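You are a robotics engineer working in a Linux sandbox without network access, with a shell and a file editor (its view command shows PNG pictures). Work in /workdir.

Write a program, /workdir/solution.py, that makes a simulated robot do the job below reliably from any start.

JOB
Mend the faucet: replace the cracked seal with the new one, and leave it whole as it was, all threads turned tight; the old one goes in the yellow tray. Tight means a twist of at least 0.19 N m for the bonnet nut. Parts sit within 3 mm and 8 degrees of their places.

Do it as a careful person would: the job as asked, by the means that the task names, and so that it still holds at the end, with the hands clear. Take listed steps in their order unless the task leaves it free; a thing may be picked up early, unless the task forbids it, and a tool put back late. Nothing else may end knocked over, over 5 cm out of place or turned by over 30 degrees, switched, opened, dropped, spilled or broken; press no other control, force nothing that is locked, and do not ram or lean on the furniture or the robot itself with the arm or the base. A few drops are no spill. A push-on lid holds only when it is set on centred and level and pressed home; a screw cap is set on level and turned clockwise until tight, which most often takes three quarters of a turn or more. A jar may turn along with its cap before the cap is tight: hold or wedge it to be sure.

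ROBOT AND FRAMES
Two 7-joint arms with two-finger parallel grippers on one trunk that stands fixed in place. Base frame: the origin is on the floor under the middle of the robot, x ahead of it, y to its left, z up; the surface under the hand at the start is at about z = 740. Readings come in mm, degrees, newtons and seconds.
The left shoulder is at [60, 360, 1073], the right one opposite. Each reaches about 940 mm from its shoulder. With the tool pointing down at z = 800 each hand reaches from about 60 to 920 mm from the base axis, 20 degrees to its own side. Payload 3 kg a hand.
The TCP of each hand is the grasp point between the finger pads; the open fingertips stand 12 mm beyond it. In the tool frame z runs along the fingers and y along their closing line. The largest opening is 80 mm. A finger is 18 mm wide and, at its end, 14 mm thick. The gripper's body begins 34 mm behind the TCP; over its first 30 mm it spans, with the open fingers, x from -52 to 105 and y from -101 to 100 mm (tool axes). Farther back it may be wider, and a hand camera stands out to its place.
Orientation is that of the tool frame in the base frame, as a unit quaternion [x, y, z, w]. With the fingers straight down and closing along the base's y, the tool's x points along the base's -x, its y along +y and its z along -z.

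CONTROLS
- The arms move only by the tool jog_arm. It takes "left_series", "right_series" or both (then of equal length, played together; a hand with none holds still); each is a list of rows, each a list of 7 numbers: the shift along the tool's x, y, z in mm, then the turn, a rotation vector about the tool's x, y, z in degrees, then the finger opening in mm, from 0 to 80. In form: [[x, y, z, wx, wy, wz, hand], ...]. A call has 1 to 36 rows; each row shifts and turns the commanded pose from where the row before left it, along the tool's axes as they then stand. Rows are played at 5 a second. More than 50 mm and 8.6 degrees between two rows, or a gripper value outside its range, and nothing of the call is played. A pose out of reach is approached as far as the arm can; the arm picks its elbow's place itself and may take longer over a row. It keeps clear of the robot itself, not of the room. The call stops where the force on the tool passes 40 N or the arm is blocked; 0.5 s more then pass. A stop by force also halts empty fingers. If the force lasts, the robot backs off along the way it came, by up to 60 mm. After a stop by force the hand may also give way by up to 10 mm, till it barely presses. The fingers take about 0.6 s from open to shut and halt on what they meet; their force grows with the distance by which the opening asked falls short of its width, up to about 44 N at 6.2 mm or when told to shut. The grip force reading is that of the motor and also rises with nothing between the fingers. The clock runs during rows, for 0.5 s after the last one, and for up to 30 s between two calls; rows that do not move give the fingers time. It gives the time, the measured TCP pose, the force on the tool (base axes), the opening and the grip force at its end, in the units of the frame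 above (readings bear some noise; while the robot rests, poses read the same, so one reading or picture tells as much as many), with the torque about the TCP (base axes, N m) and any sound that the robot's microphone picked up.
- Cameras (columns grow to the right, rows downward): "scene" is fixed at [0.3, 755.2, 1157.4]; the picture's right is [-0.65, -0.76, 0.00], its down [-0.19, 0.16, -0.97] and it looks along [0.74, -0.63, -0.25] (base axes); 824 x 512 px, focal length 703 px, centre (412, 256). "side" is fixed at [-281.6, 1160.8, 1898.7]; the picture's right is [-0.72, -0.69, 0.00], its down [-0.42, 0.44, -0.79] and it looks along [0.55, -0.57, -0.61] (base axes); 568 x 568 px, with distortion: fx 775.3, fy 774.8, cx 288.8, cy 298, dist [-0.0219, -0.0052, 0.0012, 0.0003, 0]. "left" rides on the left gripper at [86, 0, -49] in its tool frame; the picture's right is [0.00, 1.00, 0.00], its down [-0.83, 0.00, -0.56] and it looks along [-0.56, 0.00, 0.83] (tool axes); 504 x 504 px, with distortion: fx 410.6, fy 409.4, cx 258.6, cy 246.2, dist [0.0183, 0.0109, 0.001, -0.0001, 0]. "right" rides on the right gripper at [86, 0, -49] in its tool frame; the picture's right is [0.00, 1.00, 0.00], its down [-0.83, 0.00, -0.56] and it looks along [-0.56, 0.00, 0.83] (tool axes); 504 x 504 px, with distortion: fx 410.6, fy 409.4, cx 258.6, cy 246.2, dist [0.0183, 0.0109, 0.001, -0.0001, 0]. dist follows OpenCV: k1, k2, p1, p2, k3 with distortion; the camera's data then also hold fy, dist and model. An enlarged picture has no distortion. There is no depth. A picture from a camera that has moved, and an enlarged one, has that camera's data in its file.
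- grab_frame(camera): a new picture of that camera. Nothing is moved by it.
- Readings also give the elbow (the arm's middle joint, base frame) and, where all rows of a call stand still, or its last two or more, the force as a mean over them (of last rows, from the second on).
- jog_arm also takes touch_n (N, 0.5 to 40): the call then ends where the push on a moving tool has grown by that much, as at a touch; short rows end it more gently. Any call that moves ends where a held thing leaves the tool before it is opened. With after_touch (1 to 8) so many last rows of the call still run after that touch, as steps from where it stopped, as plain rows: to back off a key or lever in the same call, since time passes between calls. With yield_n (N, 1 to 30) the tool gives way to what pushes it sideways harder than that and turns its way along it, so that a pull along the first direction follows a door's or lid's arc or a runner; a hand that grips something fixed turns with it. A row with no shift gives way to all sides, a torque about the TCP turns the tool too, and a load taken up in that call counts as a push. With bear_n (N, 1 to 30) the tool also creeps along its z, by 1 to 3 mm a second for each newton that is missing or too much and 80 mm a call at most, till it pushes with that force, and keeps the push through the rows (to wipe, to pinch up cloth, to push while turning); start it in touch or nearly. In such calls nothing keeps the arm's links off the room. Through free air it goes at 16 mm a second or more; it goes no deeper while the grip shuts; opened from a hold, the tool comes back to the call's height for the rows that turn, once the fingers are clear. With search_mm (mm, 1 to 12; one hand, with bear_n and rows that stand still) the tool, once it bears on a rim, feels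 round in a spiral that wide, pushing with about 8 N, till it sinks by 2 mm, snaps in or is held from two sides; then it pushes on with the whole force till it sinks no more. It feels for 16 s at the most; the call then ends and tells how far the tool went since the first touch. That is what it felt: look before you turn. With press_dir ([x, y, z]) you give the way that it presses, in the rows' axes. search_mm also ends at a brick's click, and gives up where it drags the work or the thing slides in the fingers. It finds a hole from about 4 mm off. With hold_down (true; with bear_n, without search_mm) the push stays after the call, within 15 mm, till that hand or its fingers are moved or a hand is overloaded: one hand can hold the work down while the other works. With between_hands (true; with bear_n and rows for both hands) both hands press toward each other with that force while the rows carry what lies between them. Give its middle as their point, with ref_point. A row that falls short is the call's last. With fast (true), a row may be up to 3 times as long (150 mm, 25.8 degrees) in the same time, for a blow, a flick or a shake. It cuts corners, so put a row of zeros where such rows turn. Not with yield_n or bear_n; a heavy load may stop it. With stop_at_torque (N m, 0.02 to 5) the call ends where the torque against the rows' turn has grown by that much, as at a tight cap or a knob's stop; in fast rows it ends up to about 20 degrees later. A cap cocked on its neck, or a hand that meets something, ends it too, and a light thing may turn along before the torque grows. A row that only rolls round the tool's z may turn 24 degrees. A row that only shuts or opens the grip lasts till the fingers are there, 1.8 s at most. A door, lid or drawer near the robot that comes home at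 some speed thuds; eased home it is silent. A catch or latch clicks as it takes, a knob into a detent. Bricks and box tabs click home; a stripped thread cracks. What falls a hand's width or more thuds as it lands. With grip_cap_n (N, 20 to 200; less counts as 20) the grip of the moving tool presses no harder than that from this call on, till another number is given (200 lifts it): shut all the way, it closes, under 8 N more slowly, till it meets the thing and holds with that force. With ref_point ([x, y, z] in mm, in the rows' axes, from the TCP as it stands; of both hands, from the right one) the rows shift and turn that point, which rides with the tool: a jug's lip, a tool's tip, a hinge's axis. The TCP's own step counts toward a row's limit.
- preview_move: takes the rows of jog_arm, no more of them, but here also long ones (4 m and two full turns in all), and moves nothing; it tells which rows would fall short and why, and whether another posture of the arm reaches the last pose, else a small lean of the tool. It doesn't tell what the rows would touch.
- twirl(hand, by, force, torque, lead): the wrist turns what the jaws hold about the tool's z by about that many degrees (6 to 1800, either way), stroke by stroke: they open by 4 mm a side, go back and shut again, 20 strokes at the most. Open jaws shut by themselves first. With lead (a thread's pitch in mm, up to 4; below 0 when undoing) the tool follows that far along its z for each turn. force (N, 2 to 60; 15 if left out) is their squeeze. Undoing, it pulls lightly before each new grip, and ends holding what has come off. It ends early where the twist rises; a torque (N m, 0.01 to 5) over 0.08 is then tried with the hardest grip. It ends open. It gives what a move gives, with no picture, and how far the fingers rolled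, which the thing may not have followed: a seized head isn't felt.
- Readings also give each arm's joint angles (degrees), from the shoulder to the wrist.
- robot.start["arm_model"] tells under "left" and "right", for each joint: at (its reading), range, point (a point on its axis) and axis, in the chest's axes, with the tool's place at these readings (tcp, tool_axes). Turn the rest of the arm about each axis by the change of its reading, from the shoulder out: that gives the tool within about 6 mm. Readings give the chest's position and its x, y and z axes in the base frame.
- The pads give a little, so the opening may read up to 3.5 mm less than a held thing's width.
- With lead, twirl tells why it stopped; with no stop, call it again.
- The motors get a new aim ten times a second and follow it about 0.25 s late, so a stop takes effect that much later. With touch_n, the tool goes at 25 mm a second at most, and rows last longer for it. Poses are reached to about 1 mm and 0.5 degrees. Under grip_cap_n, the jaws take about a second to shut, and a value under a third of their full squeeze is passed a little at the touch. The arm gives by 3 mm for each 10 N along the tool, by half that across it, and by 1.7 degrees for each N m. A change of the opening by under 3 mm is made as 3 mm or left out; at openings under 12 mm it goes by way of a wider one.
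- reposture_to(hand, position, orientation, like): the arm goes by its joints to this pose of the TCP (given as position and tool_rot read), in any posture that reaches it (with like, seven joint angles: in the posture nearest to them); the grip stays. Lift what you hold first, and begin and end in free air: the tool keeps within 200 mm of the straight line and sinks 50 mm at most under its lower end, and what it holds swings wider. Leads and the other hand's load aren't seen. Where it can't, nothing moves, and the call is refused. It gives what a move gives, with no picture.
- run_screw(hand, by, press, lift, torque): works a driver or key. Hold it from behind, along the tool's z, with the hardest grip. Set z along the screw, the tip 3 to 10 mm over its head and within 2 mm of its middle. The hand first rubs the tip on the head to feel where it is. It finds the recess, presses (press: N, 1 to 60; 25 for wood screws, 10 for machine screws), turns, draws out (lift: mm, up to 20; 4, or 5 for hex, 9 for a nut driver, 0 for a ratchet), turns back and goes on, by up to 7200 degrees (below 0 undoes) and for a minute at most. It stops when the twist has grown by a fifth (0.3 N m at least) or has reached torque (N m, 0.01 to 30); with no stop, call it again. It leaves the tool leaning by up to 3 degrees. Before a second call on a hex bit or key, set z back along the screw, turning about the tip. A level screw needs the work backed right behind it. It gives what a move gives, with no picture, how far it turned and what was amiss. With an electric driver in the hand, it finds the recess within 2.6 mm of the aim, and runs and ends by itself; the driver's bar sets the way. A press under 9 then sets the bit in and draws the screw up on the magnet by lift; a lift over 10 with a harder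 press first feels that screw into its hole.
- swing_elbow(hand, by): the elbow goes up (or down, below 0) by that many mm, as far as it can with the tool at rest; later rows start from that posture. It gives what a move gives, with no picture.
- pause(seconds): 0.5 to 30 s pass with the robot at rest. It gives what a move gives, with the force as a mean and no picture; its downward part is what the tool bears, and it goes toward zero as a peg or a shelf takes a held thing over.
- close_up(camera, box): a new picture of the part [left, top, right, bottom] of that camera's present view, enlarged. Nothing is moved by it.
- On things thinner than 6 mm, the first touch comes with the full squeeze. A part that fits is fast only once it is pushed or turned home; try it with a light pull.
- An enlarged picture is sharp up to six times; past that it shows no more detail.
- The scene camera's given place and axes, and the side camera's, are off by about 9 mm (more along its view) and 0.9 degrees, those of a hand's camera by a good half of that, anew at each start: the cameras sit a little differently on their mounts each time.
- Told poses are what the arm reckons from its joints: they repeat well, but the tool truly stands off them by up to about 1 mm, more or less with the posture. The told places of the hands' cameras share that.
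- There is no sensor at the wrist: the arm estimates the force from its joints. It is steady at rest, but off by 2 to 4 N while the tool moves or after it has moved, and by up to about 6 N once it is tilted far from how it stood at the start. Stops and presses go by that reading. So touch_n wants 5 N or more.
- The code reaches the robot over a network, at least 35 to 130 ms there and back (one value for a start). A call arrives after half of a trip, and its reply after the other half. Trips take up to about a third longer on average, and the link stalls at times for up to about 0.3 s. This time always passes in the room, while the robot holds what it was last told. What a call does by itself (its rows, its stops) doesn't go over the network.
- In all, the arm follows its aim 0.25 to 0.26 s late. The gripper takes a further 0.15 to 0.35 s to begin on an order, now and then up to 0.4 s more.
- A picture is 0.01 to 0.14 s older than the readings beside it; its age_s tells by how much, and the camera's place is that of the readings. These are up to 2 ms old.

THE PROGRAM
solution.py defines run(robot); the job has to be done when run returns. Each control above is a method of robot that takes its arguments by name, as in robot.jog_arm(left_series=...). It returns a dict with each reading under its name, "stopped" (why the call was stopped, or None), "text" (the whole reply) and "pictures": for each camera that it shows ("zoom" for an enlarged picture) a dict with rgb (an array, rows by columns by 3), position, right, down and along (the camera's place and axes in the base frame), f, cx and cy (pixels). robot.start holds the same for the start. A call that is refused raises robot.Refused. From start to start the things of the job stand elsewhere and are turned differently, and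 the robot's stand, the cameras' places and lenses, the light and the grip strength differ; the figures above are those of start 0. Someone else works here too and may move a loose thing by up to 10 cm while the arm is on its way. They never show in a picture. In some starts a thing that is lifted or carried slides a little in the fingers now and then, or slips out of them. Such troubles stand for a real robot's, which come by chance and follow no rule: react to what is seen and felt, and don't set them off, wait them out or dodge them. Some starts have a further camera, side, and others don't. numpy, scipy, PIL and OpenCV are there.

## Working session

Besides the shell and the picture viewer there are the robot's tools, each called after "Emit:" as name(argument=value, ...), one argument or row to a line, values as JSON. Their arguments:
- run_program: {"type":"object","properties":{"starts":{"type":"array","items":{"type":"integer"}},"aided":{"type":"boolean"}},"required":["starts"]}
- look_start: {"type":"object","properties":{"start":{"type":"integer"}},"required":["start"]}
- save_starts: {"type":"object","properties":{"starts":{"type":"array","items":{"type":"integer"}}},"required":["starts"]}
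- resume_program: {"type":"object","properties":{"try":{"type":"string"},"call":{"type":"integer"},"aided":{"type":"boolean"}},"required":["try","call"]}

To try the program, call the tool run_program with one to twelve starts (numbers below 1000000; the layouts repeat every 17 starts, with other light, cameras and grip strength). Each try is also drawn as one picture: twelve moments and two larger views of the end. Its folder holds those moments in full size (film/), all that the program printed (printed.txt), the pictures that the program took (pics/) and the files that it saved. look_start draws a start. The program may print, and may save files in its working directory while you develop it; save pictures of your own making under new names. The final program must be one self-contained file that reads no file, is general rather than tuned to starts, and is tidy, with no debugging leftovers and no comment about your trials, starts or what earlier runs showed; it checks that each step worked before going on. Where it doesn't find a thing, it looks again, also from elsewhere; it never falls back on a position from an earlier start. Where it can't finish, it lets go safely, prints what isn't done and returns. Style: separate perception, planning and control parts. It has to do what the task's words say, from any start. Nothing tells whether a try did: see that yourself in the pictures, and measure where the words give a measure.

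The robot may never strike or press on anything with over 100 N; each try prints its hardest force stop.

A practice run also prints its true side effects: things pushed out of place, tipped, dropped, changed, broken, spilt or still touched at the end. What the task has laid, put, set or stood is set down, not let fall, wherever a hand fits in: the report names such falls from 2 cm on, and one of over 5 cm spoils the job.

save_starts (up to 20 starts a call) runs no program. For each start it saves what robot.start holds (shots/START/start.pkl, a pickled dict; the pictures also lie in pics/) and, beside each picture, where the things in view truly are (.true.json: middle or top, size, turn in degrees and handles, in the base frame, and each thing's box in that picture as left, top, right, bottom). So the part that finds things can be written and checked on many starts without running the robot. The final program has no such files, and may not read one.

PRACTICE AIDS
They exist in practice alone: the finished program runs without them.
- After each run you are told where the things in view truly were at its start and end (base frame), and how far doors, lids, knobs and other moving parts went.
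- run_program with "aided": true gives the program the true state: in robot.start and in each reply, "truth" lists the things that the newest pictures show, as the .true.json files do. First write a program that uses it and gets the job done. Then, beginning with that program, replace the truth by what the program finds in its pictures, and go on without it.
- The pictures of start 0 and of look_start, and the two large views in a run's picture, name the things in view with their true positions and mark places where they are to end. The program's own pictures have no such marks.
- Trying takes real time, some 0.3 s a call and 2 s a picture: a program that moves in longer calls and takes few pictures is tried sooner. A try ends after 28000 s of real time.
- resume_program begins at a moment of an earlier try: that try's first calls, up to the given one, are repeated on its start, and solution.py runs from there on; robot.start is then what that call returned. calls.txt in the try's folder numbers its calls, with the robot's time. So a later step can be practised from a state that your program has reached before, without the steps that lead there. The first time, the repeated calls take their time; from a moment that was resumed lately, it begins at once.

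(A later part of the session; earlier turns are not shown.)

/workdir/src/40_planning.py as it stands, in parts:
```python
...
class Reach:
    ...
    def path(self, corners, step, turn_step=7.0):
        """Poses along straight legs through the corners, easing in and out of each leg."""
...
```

Emit:
run_program(
  starts=[212,213,214,215,216,217,218,219,220,221,222,223],
  aided=false,
)

```text
start 212: the program ran to its end; ended at 698 s after 246 calls; force stops 0; side effects: none; picture: runs/090_start212/film.png
truly, at the start (base frame, mm): new seal middle [690.0, -61.0, 744.0], turned -75.0 degrees; faucet handle middle [720.0, 107.0, 936.0], turned -90.0 degrees; trim sleeve middle [720.0, 70.0, 879.0], turned -90.0 degrees; scrap top [810.0, -141.0, 744.0], turned -76.0 degrees
truly, at the end (base frame, mm): new seal middle [720.0, 70.0, 860.0], turned -90.0 degrees; faucet handle middle [720.0, 106.0, 936.0], turned -90.0 degrees; trim sleeve middle [720.0, 70.0, 879.0], turned -91.0 degrees; cracked seal middle [808.0, -142.0, 748.0], turned -164.0 degrees; scrap top [810.0, -141.0, 744.0], turned -76.0 degrees
The faucet is mended.

start 213: the program ran to its end; ended at 742 s after 269 calls; force stops 0; side effects: none; picture: runs/090_start213/film.png
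truly, at the start (base frame, mm): new seal middle [645.0, -254.0, 744.0], turned 26.0 degrees; faucet handle middle [670.0, 57.0, 936.0], turned -90.0 degrees; trim sleeve middle [670.0, 20.0, 879.0], turned -90.0 degrees; scrap top [866.0, -87.0, 744.0], turned 8.0 degrees
truly, at the end (base frame, mm): new seal middle [671.0, 20.0, 860.0], turned 90.0 degrees; faucet handle middle [671.0, 56.0, 936.0], turned -90.0 degrees; trim sleeve middle [670.0, 20.0, 879.0], turned -89.0 degrees; cracked seal middle [841.0, -90.0, 748.0], turned 0.0 degrees; scrap top [865.0, -87.0, 744.0], turned 8.0 degrees
The faucet is mended.

start 214: the program ran to its end; ended at 622 s after 223 calls; force stops 0; side effects: none; picture: runs/090_start214/film.png
truly, at the start (base frame, mm): new seal middle [640.0, -92.0, 744.0], turned 176.0 degrees; faucet handle middle [670.0, 107.0, 936.0], turned -90.0 degrees; trim sleeve middle [670.0, 70.0, 879.0], turned -90.0 degrees; scrap top [789.0, -105.0, 744.0], turned -100.0 degrees; faucet leaflet middle [799.0, 478.0, 873.0], turned -92.0 degrees
truly, at the end (base frame, mm): new seal middle [670.0, 70.0, 860.0], turned 90.0 degrees; faucet handle middle [670.0, 107.0, 936.0], turned -90.0 degrees; trim sleeve middle [670.0, 70.0, 879.0], turned -90.0 degrees; cracked seal middle [777.0, -104.0, 748.0], turned 167.0 degrees; scrap top [786.0, -104.0, 744.0], turned -100.0 degrees
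The faucet is mended.

start 215: the program ran to its end; ended at 739 s after 262 calls; force stops 0; side effects: none; picture: runs/090_start215/film.png
truly, at the start (base frame, mm): new seal middle [501.0, -31.0, 744.0], turned 57.0 degrees; faucet handle middle [720.0, 157.0, 936.0], turned -90.0 degrees; trim sleeve middle [720.0, 120.0, 879.0], turned -90.0 degrees; scrap top [837.0, -91.0, 744.0], turned -16.0 degrees
truly, at the end (base frame, mm): new seal middle [720.0, 120.0, 860.0], turned 90.0 degrees; faucet handle middle [720.0, 157.0, 936.0], turned -89.0 degrees; trim sleeve middle [720.0, 120.0, 879.0], turned -90.0 degrees; cracked seal middle [816.0, -85.0, 748.0], turned 169.0 degrees; scrap top [837.0, -91.0, 744.0], turned -16.0 degrees
Trying again: the nut is not where it should be
Trying again: the new seal is not in the fingers as it should be
The faucet is mended.

start 216: the program ran to its end; ended at 704 s after 247 calls; force stops 0; side effects: none; picture: runs/090_start216/film.png
truly, at the start (base frame, mm): new seal middle [773.0, -177.0, 744.0], turned 89.0 degrees; faucet handle middle [720.0, 57.0, 936.0], turned -90.0 degrees; trim sleeve middle [720.0, 20.0, 879.0], turned -90.0 degrees; scrap top [642.0, -156.0, 744.0], turned 174.0 degrees; yellow tray middle [642.0, -156.0, 752.0], turned 174.0 degrees
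truly, at the end (base frame, mm): new seal middle [721.0, 20.0, 860.0], turned 89.0 degrees; faucet handle middle [721.0, 57.0, 936.0], turned -90.0 degrees; trim sleeve middle [720.0, 20.0, 879.0], turned -90.0 degrees; cracked seal middle [640.0, -154.0, 748.0], turned -41.0 degrees; scrap top [643.0, -157.0, 744.0], turned 174.0 degrees
The faucet is mended.

start 217: the program ran to its end; ended at 797 s after 283 calls; force stops 0; side effects: none; picture: runs/090_start217/film.png
truly, at the start (base frame, mm): new seal middle [725.0, -50.0, 744.0], turned -106.0 degrees; faucet handle middle [670.0, 107.0, 936.0], turned -90.0 degrees; trim sleeve middle [670.0, 70.0, 879.0], turned -90.0 degrees; scrap top [885.0, -57.0, 744.0], turned -74.0 degrees; faucet leaflet middle [769.0, 422.0, 873.0], turned -77.0 degrees
truly, at the end (base frame, mm): new seal middle [670.0, 70.0, 860.0], turned -90.0 degrees; faucet handle middle [670.0, 107.0, 936.0], turned -90.0 degrees; trim sleeve middle [670.0, 70.0, 879.0], turned -90.0 degrees; cracked seal middle [871.0, -61.0, 748.0], turned 19.0 degrees; scrap top [881.0, -58.0, 744.0], turned -74.0 degrees
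Trying again: the fingers did not close on the nut
The faucet is mended.

start 218: the program ran to its end; ended at 625 s after 223 calls; force stops 0; side effects: none; picture: runs/090_start218/film.png
truly, at the start (base frame, mm): new seal middle [570.0, -54.0, 744.0], turned 43.0 degrees; faucet handle middle [670.0, 157.0, 936.0], turned -90.0 degrees; trim sleeve middle [670.0, 120.0, 879.0], turned -90.0 degrees; scrap top [773.0, -78.0, 744.0], turned 49.0 degrees; yellow tray middle [773.0, -78.0, 752.0], turned 49.0 degrees
truly, at the end (base frame, mm): new seal middle [670.0, 119.0, 860.0], turned 90.0 degrees; faucet handle middle [670.0, 157.0, 936.0], turned -88.0 degrees; trim sleeve middle [670.0, 120.0, 879.0], turned -94.0 degrees; cracked seal middle [764.0, -69.0, 748.0], turned 168.0 degrees; scrap top [771.0, -78.0, 744.0], turned 49.0 degrees
The faucet is mended.

start 219: the program ran to its end; ended at 740 s after 273 calls; force stops 0; side effects: none; picture: runs/090_start219/film.png
truly, at the start (base frame, mm): new seal middle [583.0, 227.0, 744.0], turned -148.0 degrees; faucet handle middle [670.0, 157.0, 936.0], turned -90.0 degrees; trim sleeve middle [670.0, 120.0, 879.0], turned -90.0 degrees; scrap top [849.0, -57.0, 744.0], turned -87.0 degrees
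truly, at the end (base frame, mm): new seal middle [670.0, 119.0, 860.0], turned 90.0 degrees; faucet handle middle [671.0, 157.0, 936.0], turned -90.0 degrees; trim sleeve middle [670.0, 120.0, 879.0], turned -89.0 degrees; cracked seal middle [836.0, -59.0, 748.0], turned 22.0 degrees; scrap top [847.0, -58.0, 744.0], turned -87.0 degrees
Trying again: the new seal is not in the fingers as it should be
The faucet is mended.

start 220: the program ran to its end; ended at 677 s after 241 calls; force stops 1, the hardest at 40 N; side effects: none; picture: runs/090_start220/film.png
truly, at the start (base frame, mm): new seal middle [863.0, 54.0, 744.0], turned -126.0 degrees; faucet handle middle [670.0, 107.0, 936.0], turned -90.0 degrees; trim sleeve middle [670.0, 70.0, 879.0], turned -90.0 degrees; scrap top [714.0, -170.0, 744.0], turned -57.0 degrees
truly, at the end (base frame, mm): new seal middle [670.0, 70.0, 860.0], turned -90.0 degrees; faucet handle middle [670.0, 106.0, 936.0], turned -90.0 degrees; trim sleeve middle [670.0, 70.0, 879.0], turned -89.0 degrees; cracked seal middle [699.0, -145.0, 748.0], turned 140.0 degrees; scrap top [712.0, -169.0, 744.0], turned -57.0 degrees
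The faucet is mended.

start 221: the program ran to its end; ended at 826 s after 317 calls; force stops 0; side effects: none; picture: runs/090_start221/film.png
truly, at the start (base frame, mm): new seal middle [674.0, -53.0, 744.0], turned -175.0 degrees; faucet handle middle [670.0, 107.0, 936.0], turned -90.0 degrees; trim sleeve middle [670.0, 70.0, 879.0], turned -90.0 degrees; scrap top [900.0, -78.0, 744.0], turned -87.0 degrees
truly, at the end (base frame, mm): new seal middle [670.0, 69.0, 860.0], turned -91.0 degrees; faucet handle middle [669.0, 107.0, 936.0], turned -88.0 degrees; trim sleeve middle [670.0, 70.0, 879.0], turned -88.0 degrees; cracked seal middle [894.0, -80.0, 748.0], turned 178.0 degrees; scrap top [899.0, -78.0, 744.0], turned -87.0 degrees
Trying again: the part slipped out of the fingers
Trying again: the new seal is not in the fingers as it should be
The faucet is mended.

start 222: the program ran to its end; ended at 951 s after 298 calls; force stops 0; side effects: none; picture: runs/090_start222/film.png
truly, at the start (base frame, mm): new seal middle [757.0, 20.0, 745.0], turned 62.0 degrees; faucet handle middle [670.0, 57.0, 936.0], turned -90.0 degrees; trim sleeve middle [670.0, 20.0, 879.0], turned -90.0 degrees; scrap top [599.0, -276.0, 744.0], turned 130.0 degrees; yellow tray middle [599.0, -276.0, 752.0], turned 130.0 degrees
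truly, at the end (base frame, mm): new seal middle [670.0, 20.0, 860.0], turned 89.0 degrees; faucet handle middle [670.0, 57.0, 936.0], turned -90.0 degrees; trim sleeve middle [670.0, 20.0, 879.0], turned -91.0 degrees; cracked seal middle [583.0, -256.0, 748.0], turned 150.0 degrees; scrap top [598.0, -276.0, 744.0], turned 130.0 degrees
Trying again: the new seal offers no steady grasp
Trying again: the new seal is not where it should be
The faucet is mended.

start 223: the program ran to its end; ended at 704 s after 226 calls; force stops 0; side effects: none; picture: runs/090_start223/film.png
truly, at the start (base frame, mm): new seal middle [646.0, -20.0, 744.0], turned 36.0 degrees; faucet handle middle [720.0, 157.0, 936.0], turned -90.0 degrees; trim sleeve middle [720.0, 120.0, 879.0], turned -90.0 degrees; scrap top [757.0, -102.0, 744.0], turned -171.0 degrees
truly, at the end (base frame, mm): new seal middle [720.0, 120.0, 860.0], turned 90.0 degrees; faucet handle middle [721.0, 156.0, 936.0], turned -92.0 degrees; trim sleeve middle [720.0, 120.0, 879.0], turned -90.0 degrees; cracked seal middle [729.0, -105.0, 748.0], turned -174.0 degrees; scrap top [755.0, -102.0, 744.0], turned -171.0 degrees
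The faucet is mended.
```

```bash
cd /workdir; cmp solution.py dev/final_v3.py && cmp solution.py runs/090_start223/solution.py && echo "same as run 090"; for d in runs/090_*; do echo "== $d: $(tr '\n' '|' < $d/printed.txt)"; done; ls runs/090_start220 runs/090_start220/film; python3 - <<'EOF'
from PIL import Image, ImageDraw
import glob
ds=sorted(glob.glob('/workdir/runs/090_*'))
for n,part in enumerate((ds[:6],ds[6:])):
    sheet=Image.new('RGB',(2*1040,3*400))
    for i,d in enumerate(part):
        im=Image.open(d+'/film.png').convert('RGB')
        a=im.crop((0,600,640,1000)); b=im.crop((760,600,1160,1000))
        x,y=(i%2)*1040,(i//2)*400
        sheet.paste(a,(x,y)); sheet.paste(b,(x+640,y))
        ImageDraw.Draw(sheet).text((x+5,y+5),d[-3:],fill='white')
    sheet.save(f'/workdir/v/end090_{n}.png')
EOF
```

```text
same as run 090
== runs/090_start212: The faucet is mended.|
== runs/090_start213: The faucet is mended.|
== runs/090_start214: The faucet is mended.|
== runs/090_start215: Trying again: the nut is not where it should be|Trying again: the new seal is not in the fingers as it should be|The faucet is mended.|
== runs/090_start216: The faucet is mended.|
== runs/090_start217: Trying again: the fingers did not close on the nut|The faucet is mended.|
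== runs/090_start218: The faucet is mended.|
== runs/090_start219: Trying again: the new seal is not in the fingers as it should be|The faucet is mended.|
== runs/090_start220: The faucet is mended.|
== runs/090_start221: Trying again: the part slipped out of the fingers|Trying again: the new seal is not in the fingers as it should be|The faucet is mended.|
== runs/090_start222: Trying again: the new seal offers no steady grasp|Trying again: the new seal is not where it should be|The faucet is mended.|
== runs/090_start223: The faucet is mended.|
runs/090_start220:
calls.txt
film
film.png
pics
printed.txt
solution.py

runs/090_start220/film:
00_0s.png
01_24s.png
02_47s.png
03_82s.png
04_101s.png
05_123s.png
06_271s.png
07_320s.png
08_382s.png
09_450s.png
10_594s.png
11_677s.png
```

View /workdir/v/end090_0.png

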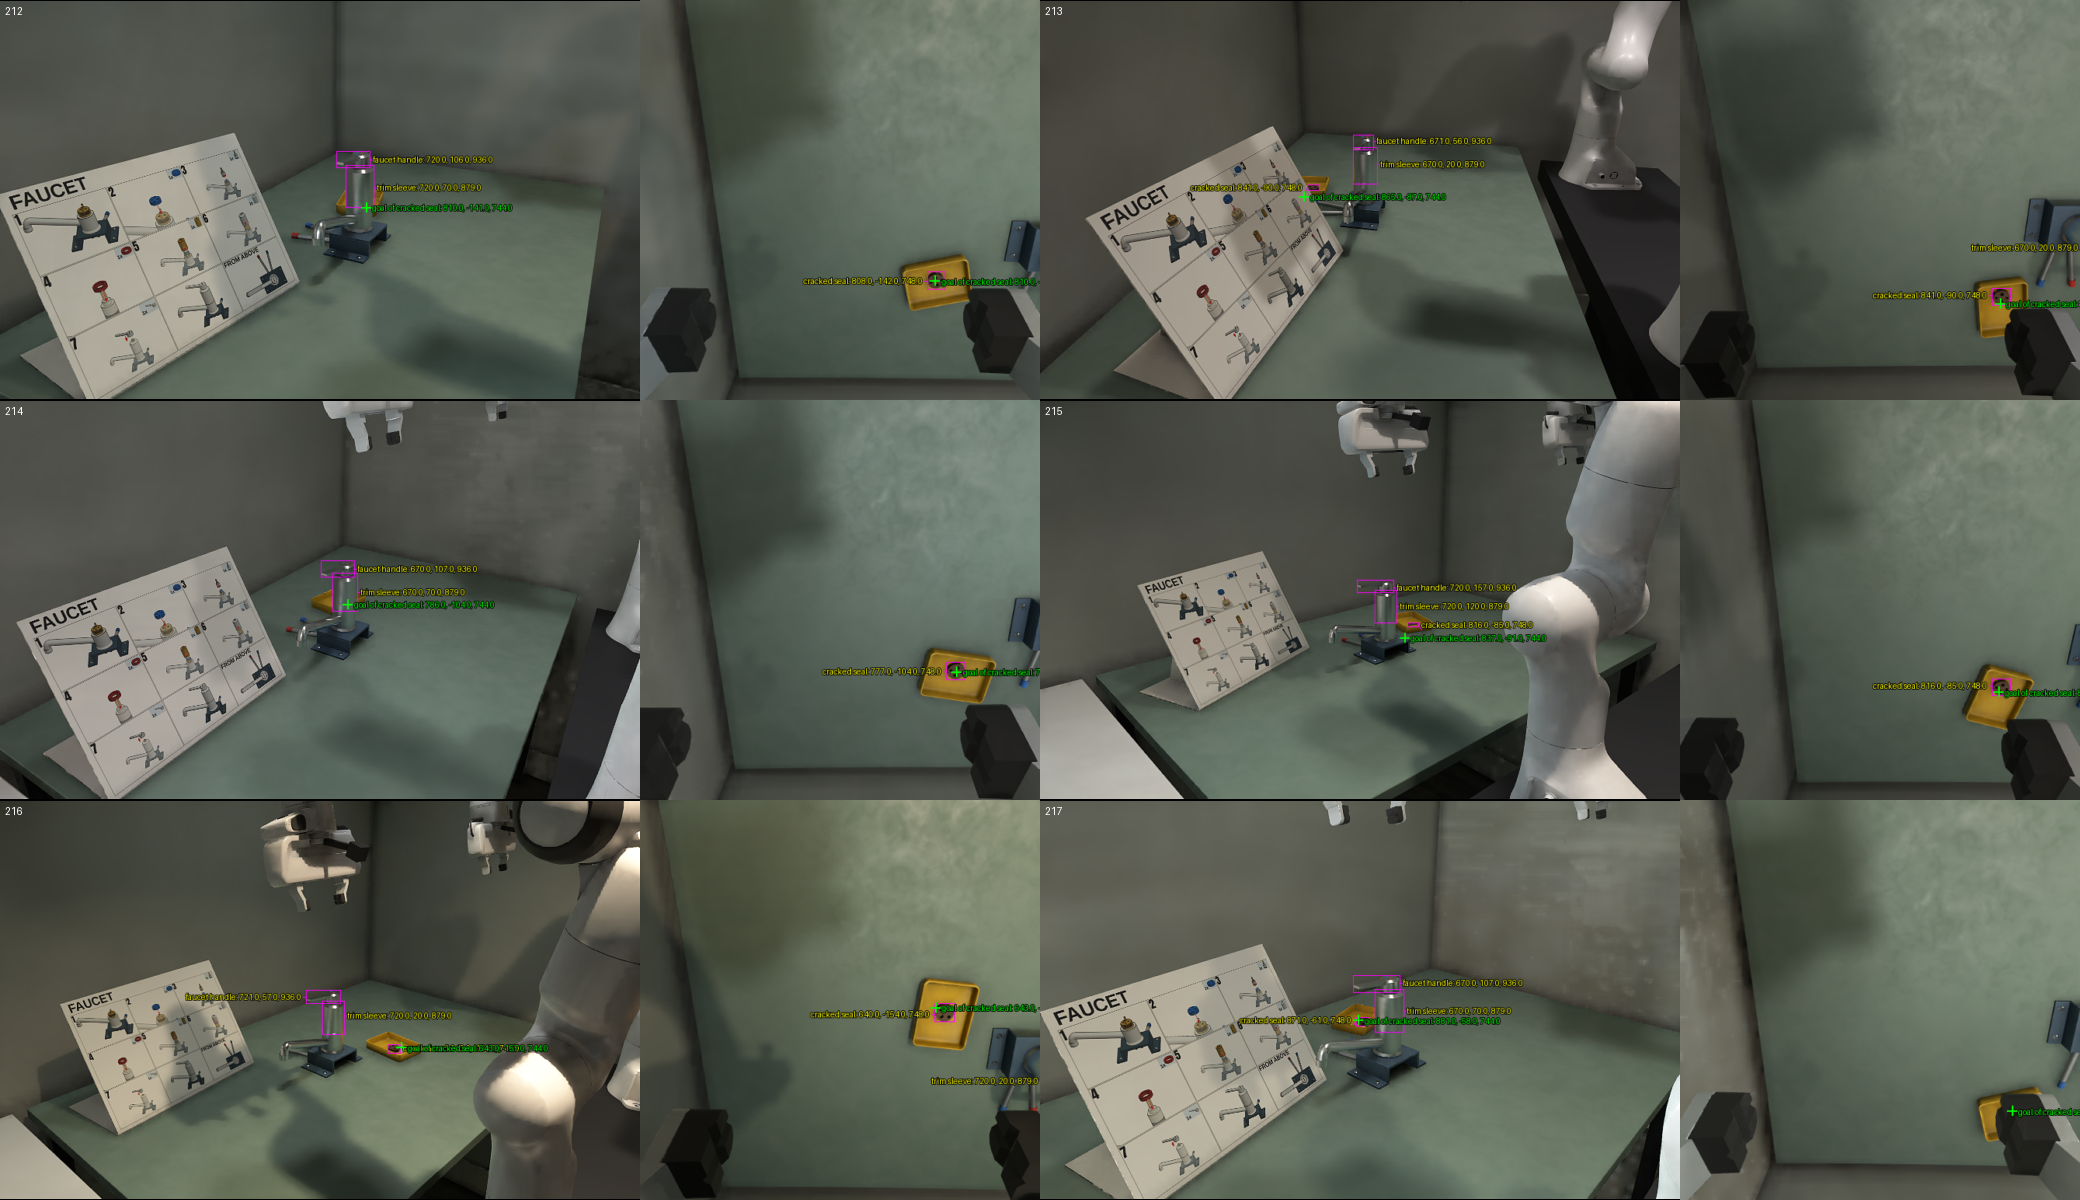

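View /workdir/v/end090_1.png

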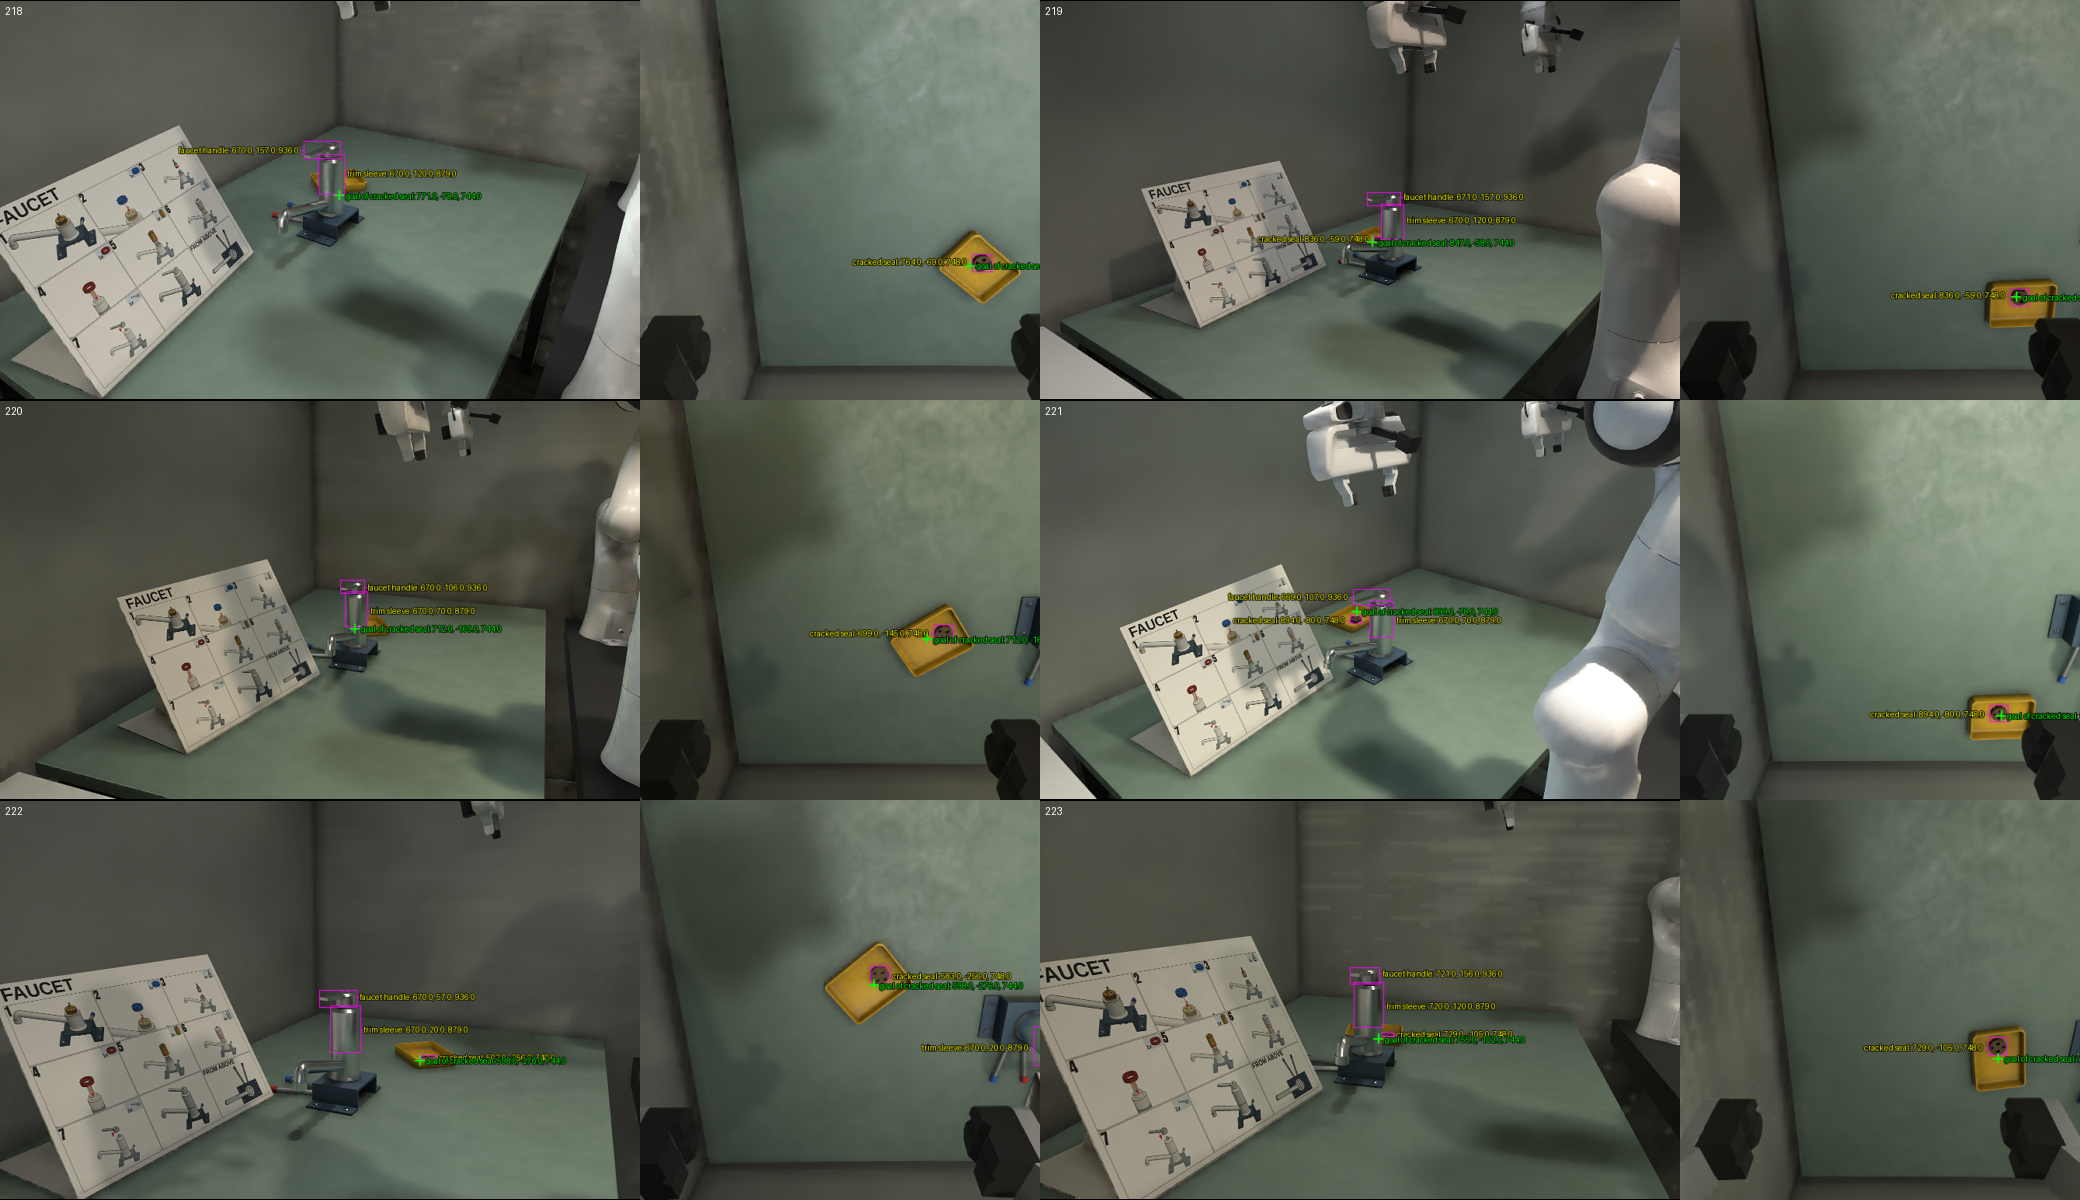

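```bash
cd /workdir; for s in 215 217 219 221 222 220; do echo "== $s"; ls runs/090_start$s/pics | grep png | sed 's/.png//; s/_left/L/; s/_right/R/' | tr '\n' ' '; echo; done; head -3 runs/090_start220/calls.txt; grep -vE 'jog_arm$|grab_frame$' runs/090_start220/calls.txt
```

```text
== 215
000L 000R 000_scene 000_side 004R 009L 011L 014L 016L 019L 021L 024L 030R 032R 035R 041L 047L 051L 058L 061L 067L 071L 078L 080L 083L 085L 087L 101L 104L 106L 113L 115L 121L 123L 129L 131L 137L 140L 142L 149L 151L 153L 155L 161L 163L 168L 170L 178L 180L 182L 185L 187L 192L 194L 203L 205L 207L 212L 214L 223L 225L 227L 229L 234L 236L 250L 252L 254L 259L 261L 273L 275L 277L 282L 284L 293L 295L 
== 217
000L 000R 000_scene 000_side 004R 009L 011L 014L 016L 019L 021L 024L 030R 032R 035R 041L 047L 051L 058L 061L 067L 071L 078L 080L 101L 103L 105L 112L 116L 122L 125L 130L 132L 134L 141L 143L 148L 151L 158L 160L 162L 167L 170L 176L 180R 182R 188R 190R 192R 198R 203L 205L 207L 212L 214L 223L 225L 227L 232L 234L 243L 245L 247L 249L 254L 256L 270L 272L 274L 279L 281L 293L 295L 297L 302L 304L 312L 317R 
== 219
000L 000R 000_scene 000_side 004R 009L 011L 014L 016L 019L 021L 024L 030R 032R 035R 041L 047L 051L 058L 061L 067L 071L 078L 080L 091L 094L 101L 103L 109L 111L 117L 120L 125L 128L 135L 139R 141R 147R 149R 151R 158R 162L 165L 167L 172L 174L 180L 182L 189L 191L 194L 196L 198L 203L 206L 214L 216L 218L 223L 226L 234L 236L 238L 240L 245L 248L 261L 263L 265L 270L 272L 284L 286L 288L 293L 295L 304L 306L 
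== 221
000L 000R 000_scene 000_side 004R 009L 011L 014L 016L 019L 021L 024L 030R 032R 035R 041L 047L 051L 058L 061L 067L 071L 078L 080L 094L 097L 104L 106L 112L 114L 120L 122L 128L 131L 137L 140L 142L 147L 155L 157L 159L 164R 166R 171R 175R 177R 179R 185R 190L 192L 194L 199L 202L 208L 210L 212L 217L 220L 225L 227L 234L 237L 239L 241L 243L 248L 250L 259L 261L 263L 268L 270L 279L 281L 283L 285L 290L 292L 306L 308L 310L 315L 317L 329L 331L 333L 338L 340L 348L 352R 
== 222
000L 000R 000_scene 000_side 004R 009L 011L 014L 016L 019L 021L 024L 030R 032R 035R 041L 047L 051L 058L 061L 067L 071L 078L 080L 091L 094L 101L 103L 109L 111L 117L 120L 125L 128L 130L 137L 139L 144R 146R 166L 171R 174R 176R 192L 196R 198R 204R 207R 213R 218L 220L 222L 224L 226L 228L 233L 236L 244L 246L 248L 253L 255L 264L 266L 268L 270L 275L 277L 290L 292L 294L 299L 301L 312L 315L 317L 322L 324L 332L 334L 
== 220
000L 000R 000_scene 000_side 004R 009L 011L 014L 016L 019L 021L 024L 030R 032R 035R 041L 047L 051L 058L 061L 067L 071L 078L 080L 091L 094L 101L 103L 109L 111L 117L 120L 125L 128L 130L 137L 139L 142L 144L 149L 153L 159L 161L 163L 169L 171L 180L 182L 184L 189L 191L 200L 202L 204L 206L 211L 214L 227L 229L 231L 236L 238L 250L 252L 254L 259L 261L 270L 272L 
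1 2.0 s jog_arm
2 2.8 s reposture_to
3 4.9 s jog_arm
2 2.8 s reposture_to
6 6.8 s reposture_to
22 43.5 s reposture_to
30 77.8 s reposture_to
67 201.1 s twirl
69 271.1 s twirl
189 550.5 s twirl
191 594.1 s twirl
241 677.2 s reposture_to
```

```bash
cd /workdir; python3 - <<'EOF'
from PIL import Image, ImageDraw
import glob,os
for s in (215,217,219,221,222):
    fs=[f for f in sorted(glob.glob(f'/workdir/runs/090_start{s}/pics/*.png')) if int(os.path.basename(f)[:3])>26]
    n=12; w=165
    sheet=Image.new('RGB',(n*w,((len(fs)+n-1)//n)*w))
    for i,f in enumerate(fs):
        x,y=(i%n)*w,(i//n)*w
        sheet.paste(Image.open(f).convert('RGB').resize((w,w),Image.LANCZOS),(x,y))
        ImageDraw.Draw(sheet).text((x+3,y+2),os.path.basename(f)[:5],fill='yellow')
    sheet.save(f'/workdir/v/seq090_{s}.png'); print(s,len(fs),sheet.size)
EOF
```

```text
215 65 (1980, 990)
217 66 (1980, 990)
219 66 (1980, 990)
221 78 (1980, 1155)
222 68 (1980, 990)
```

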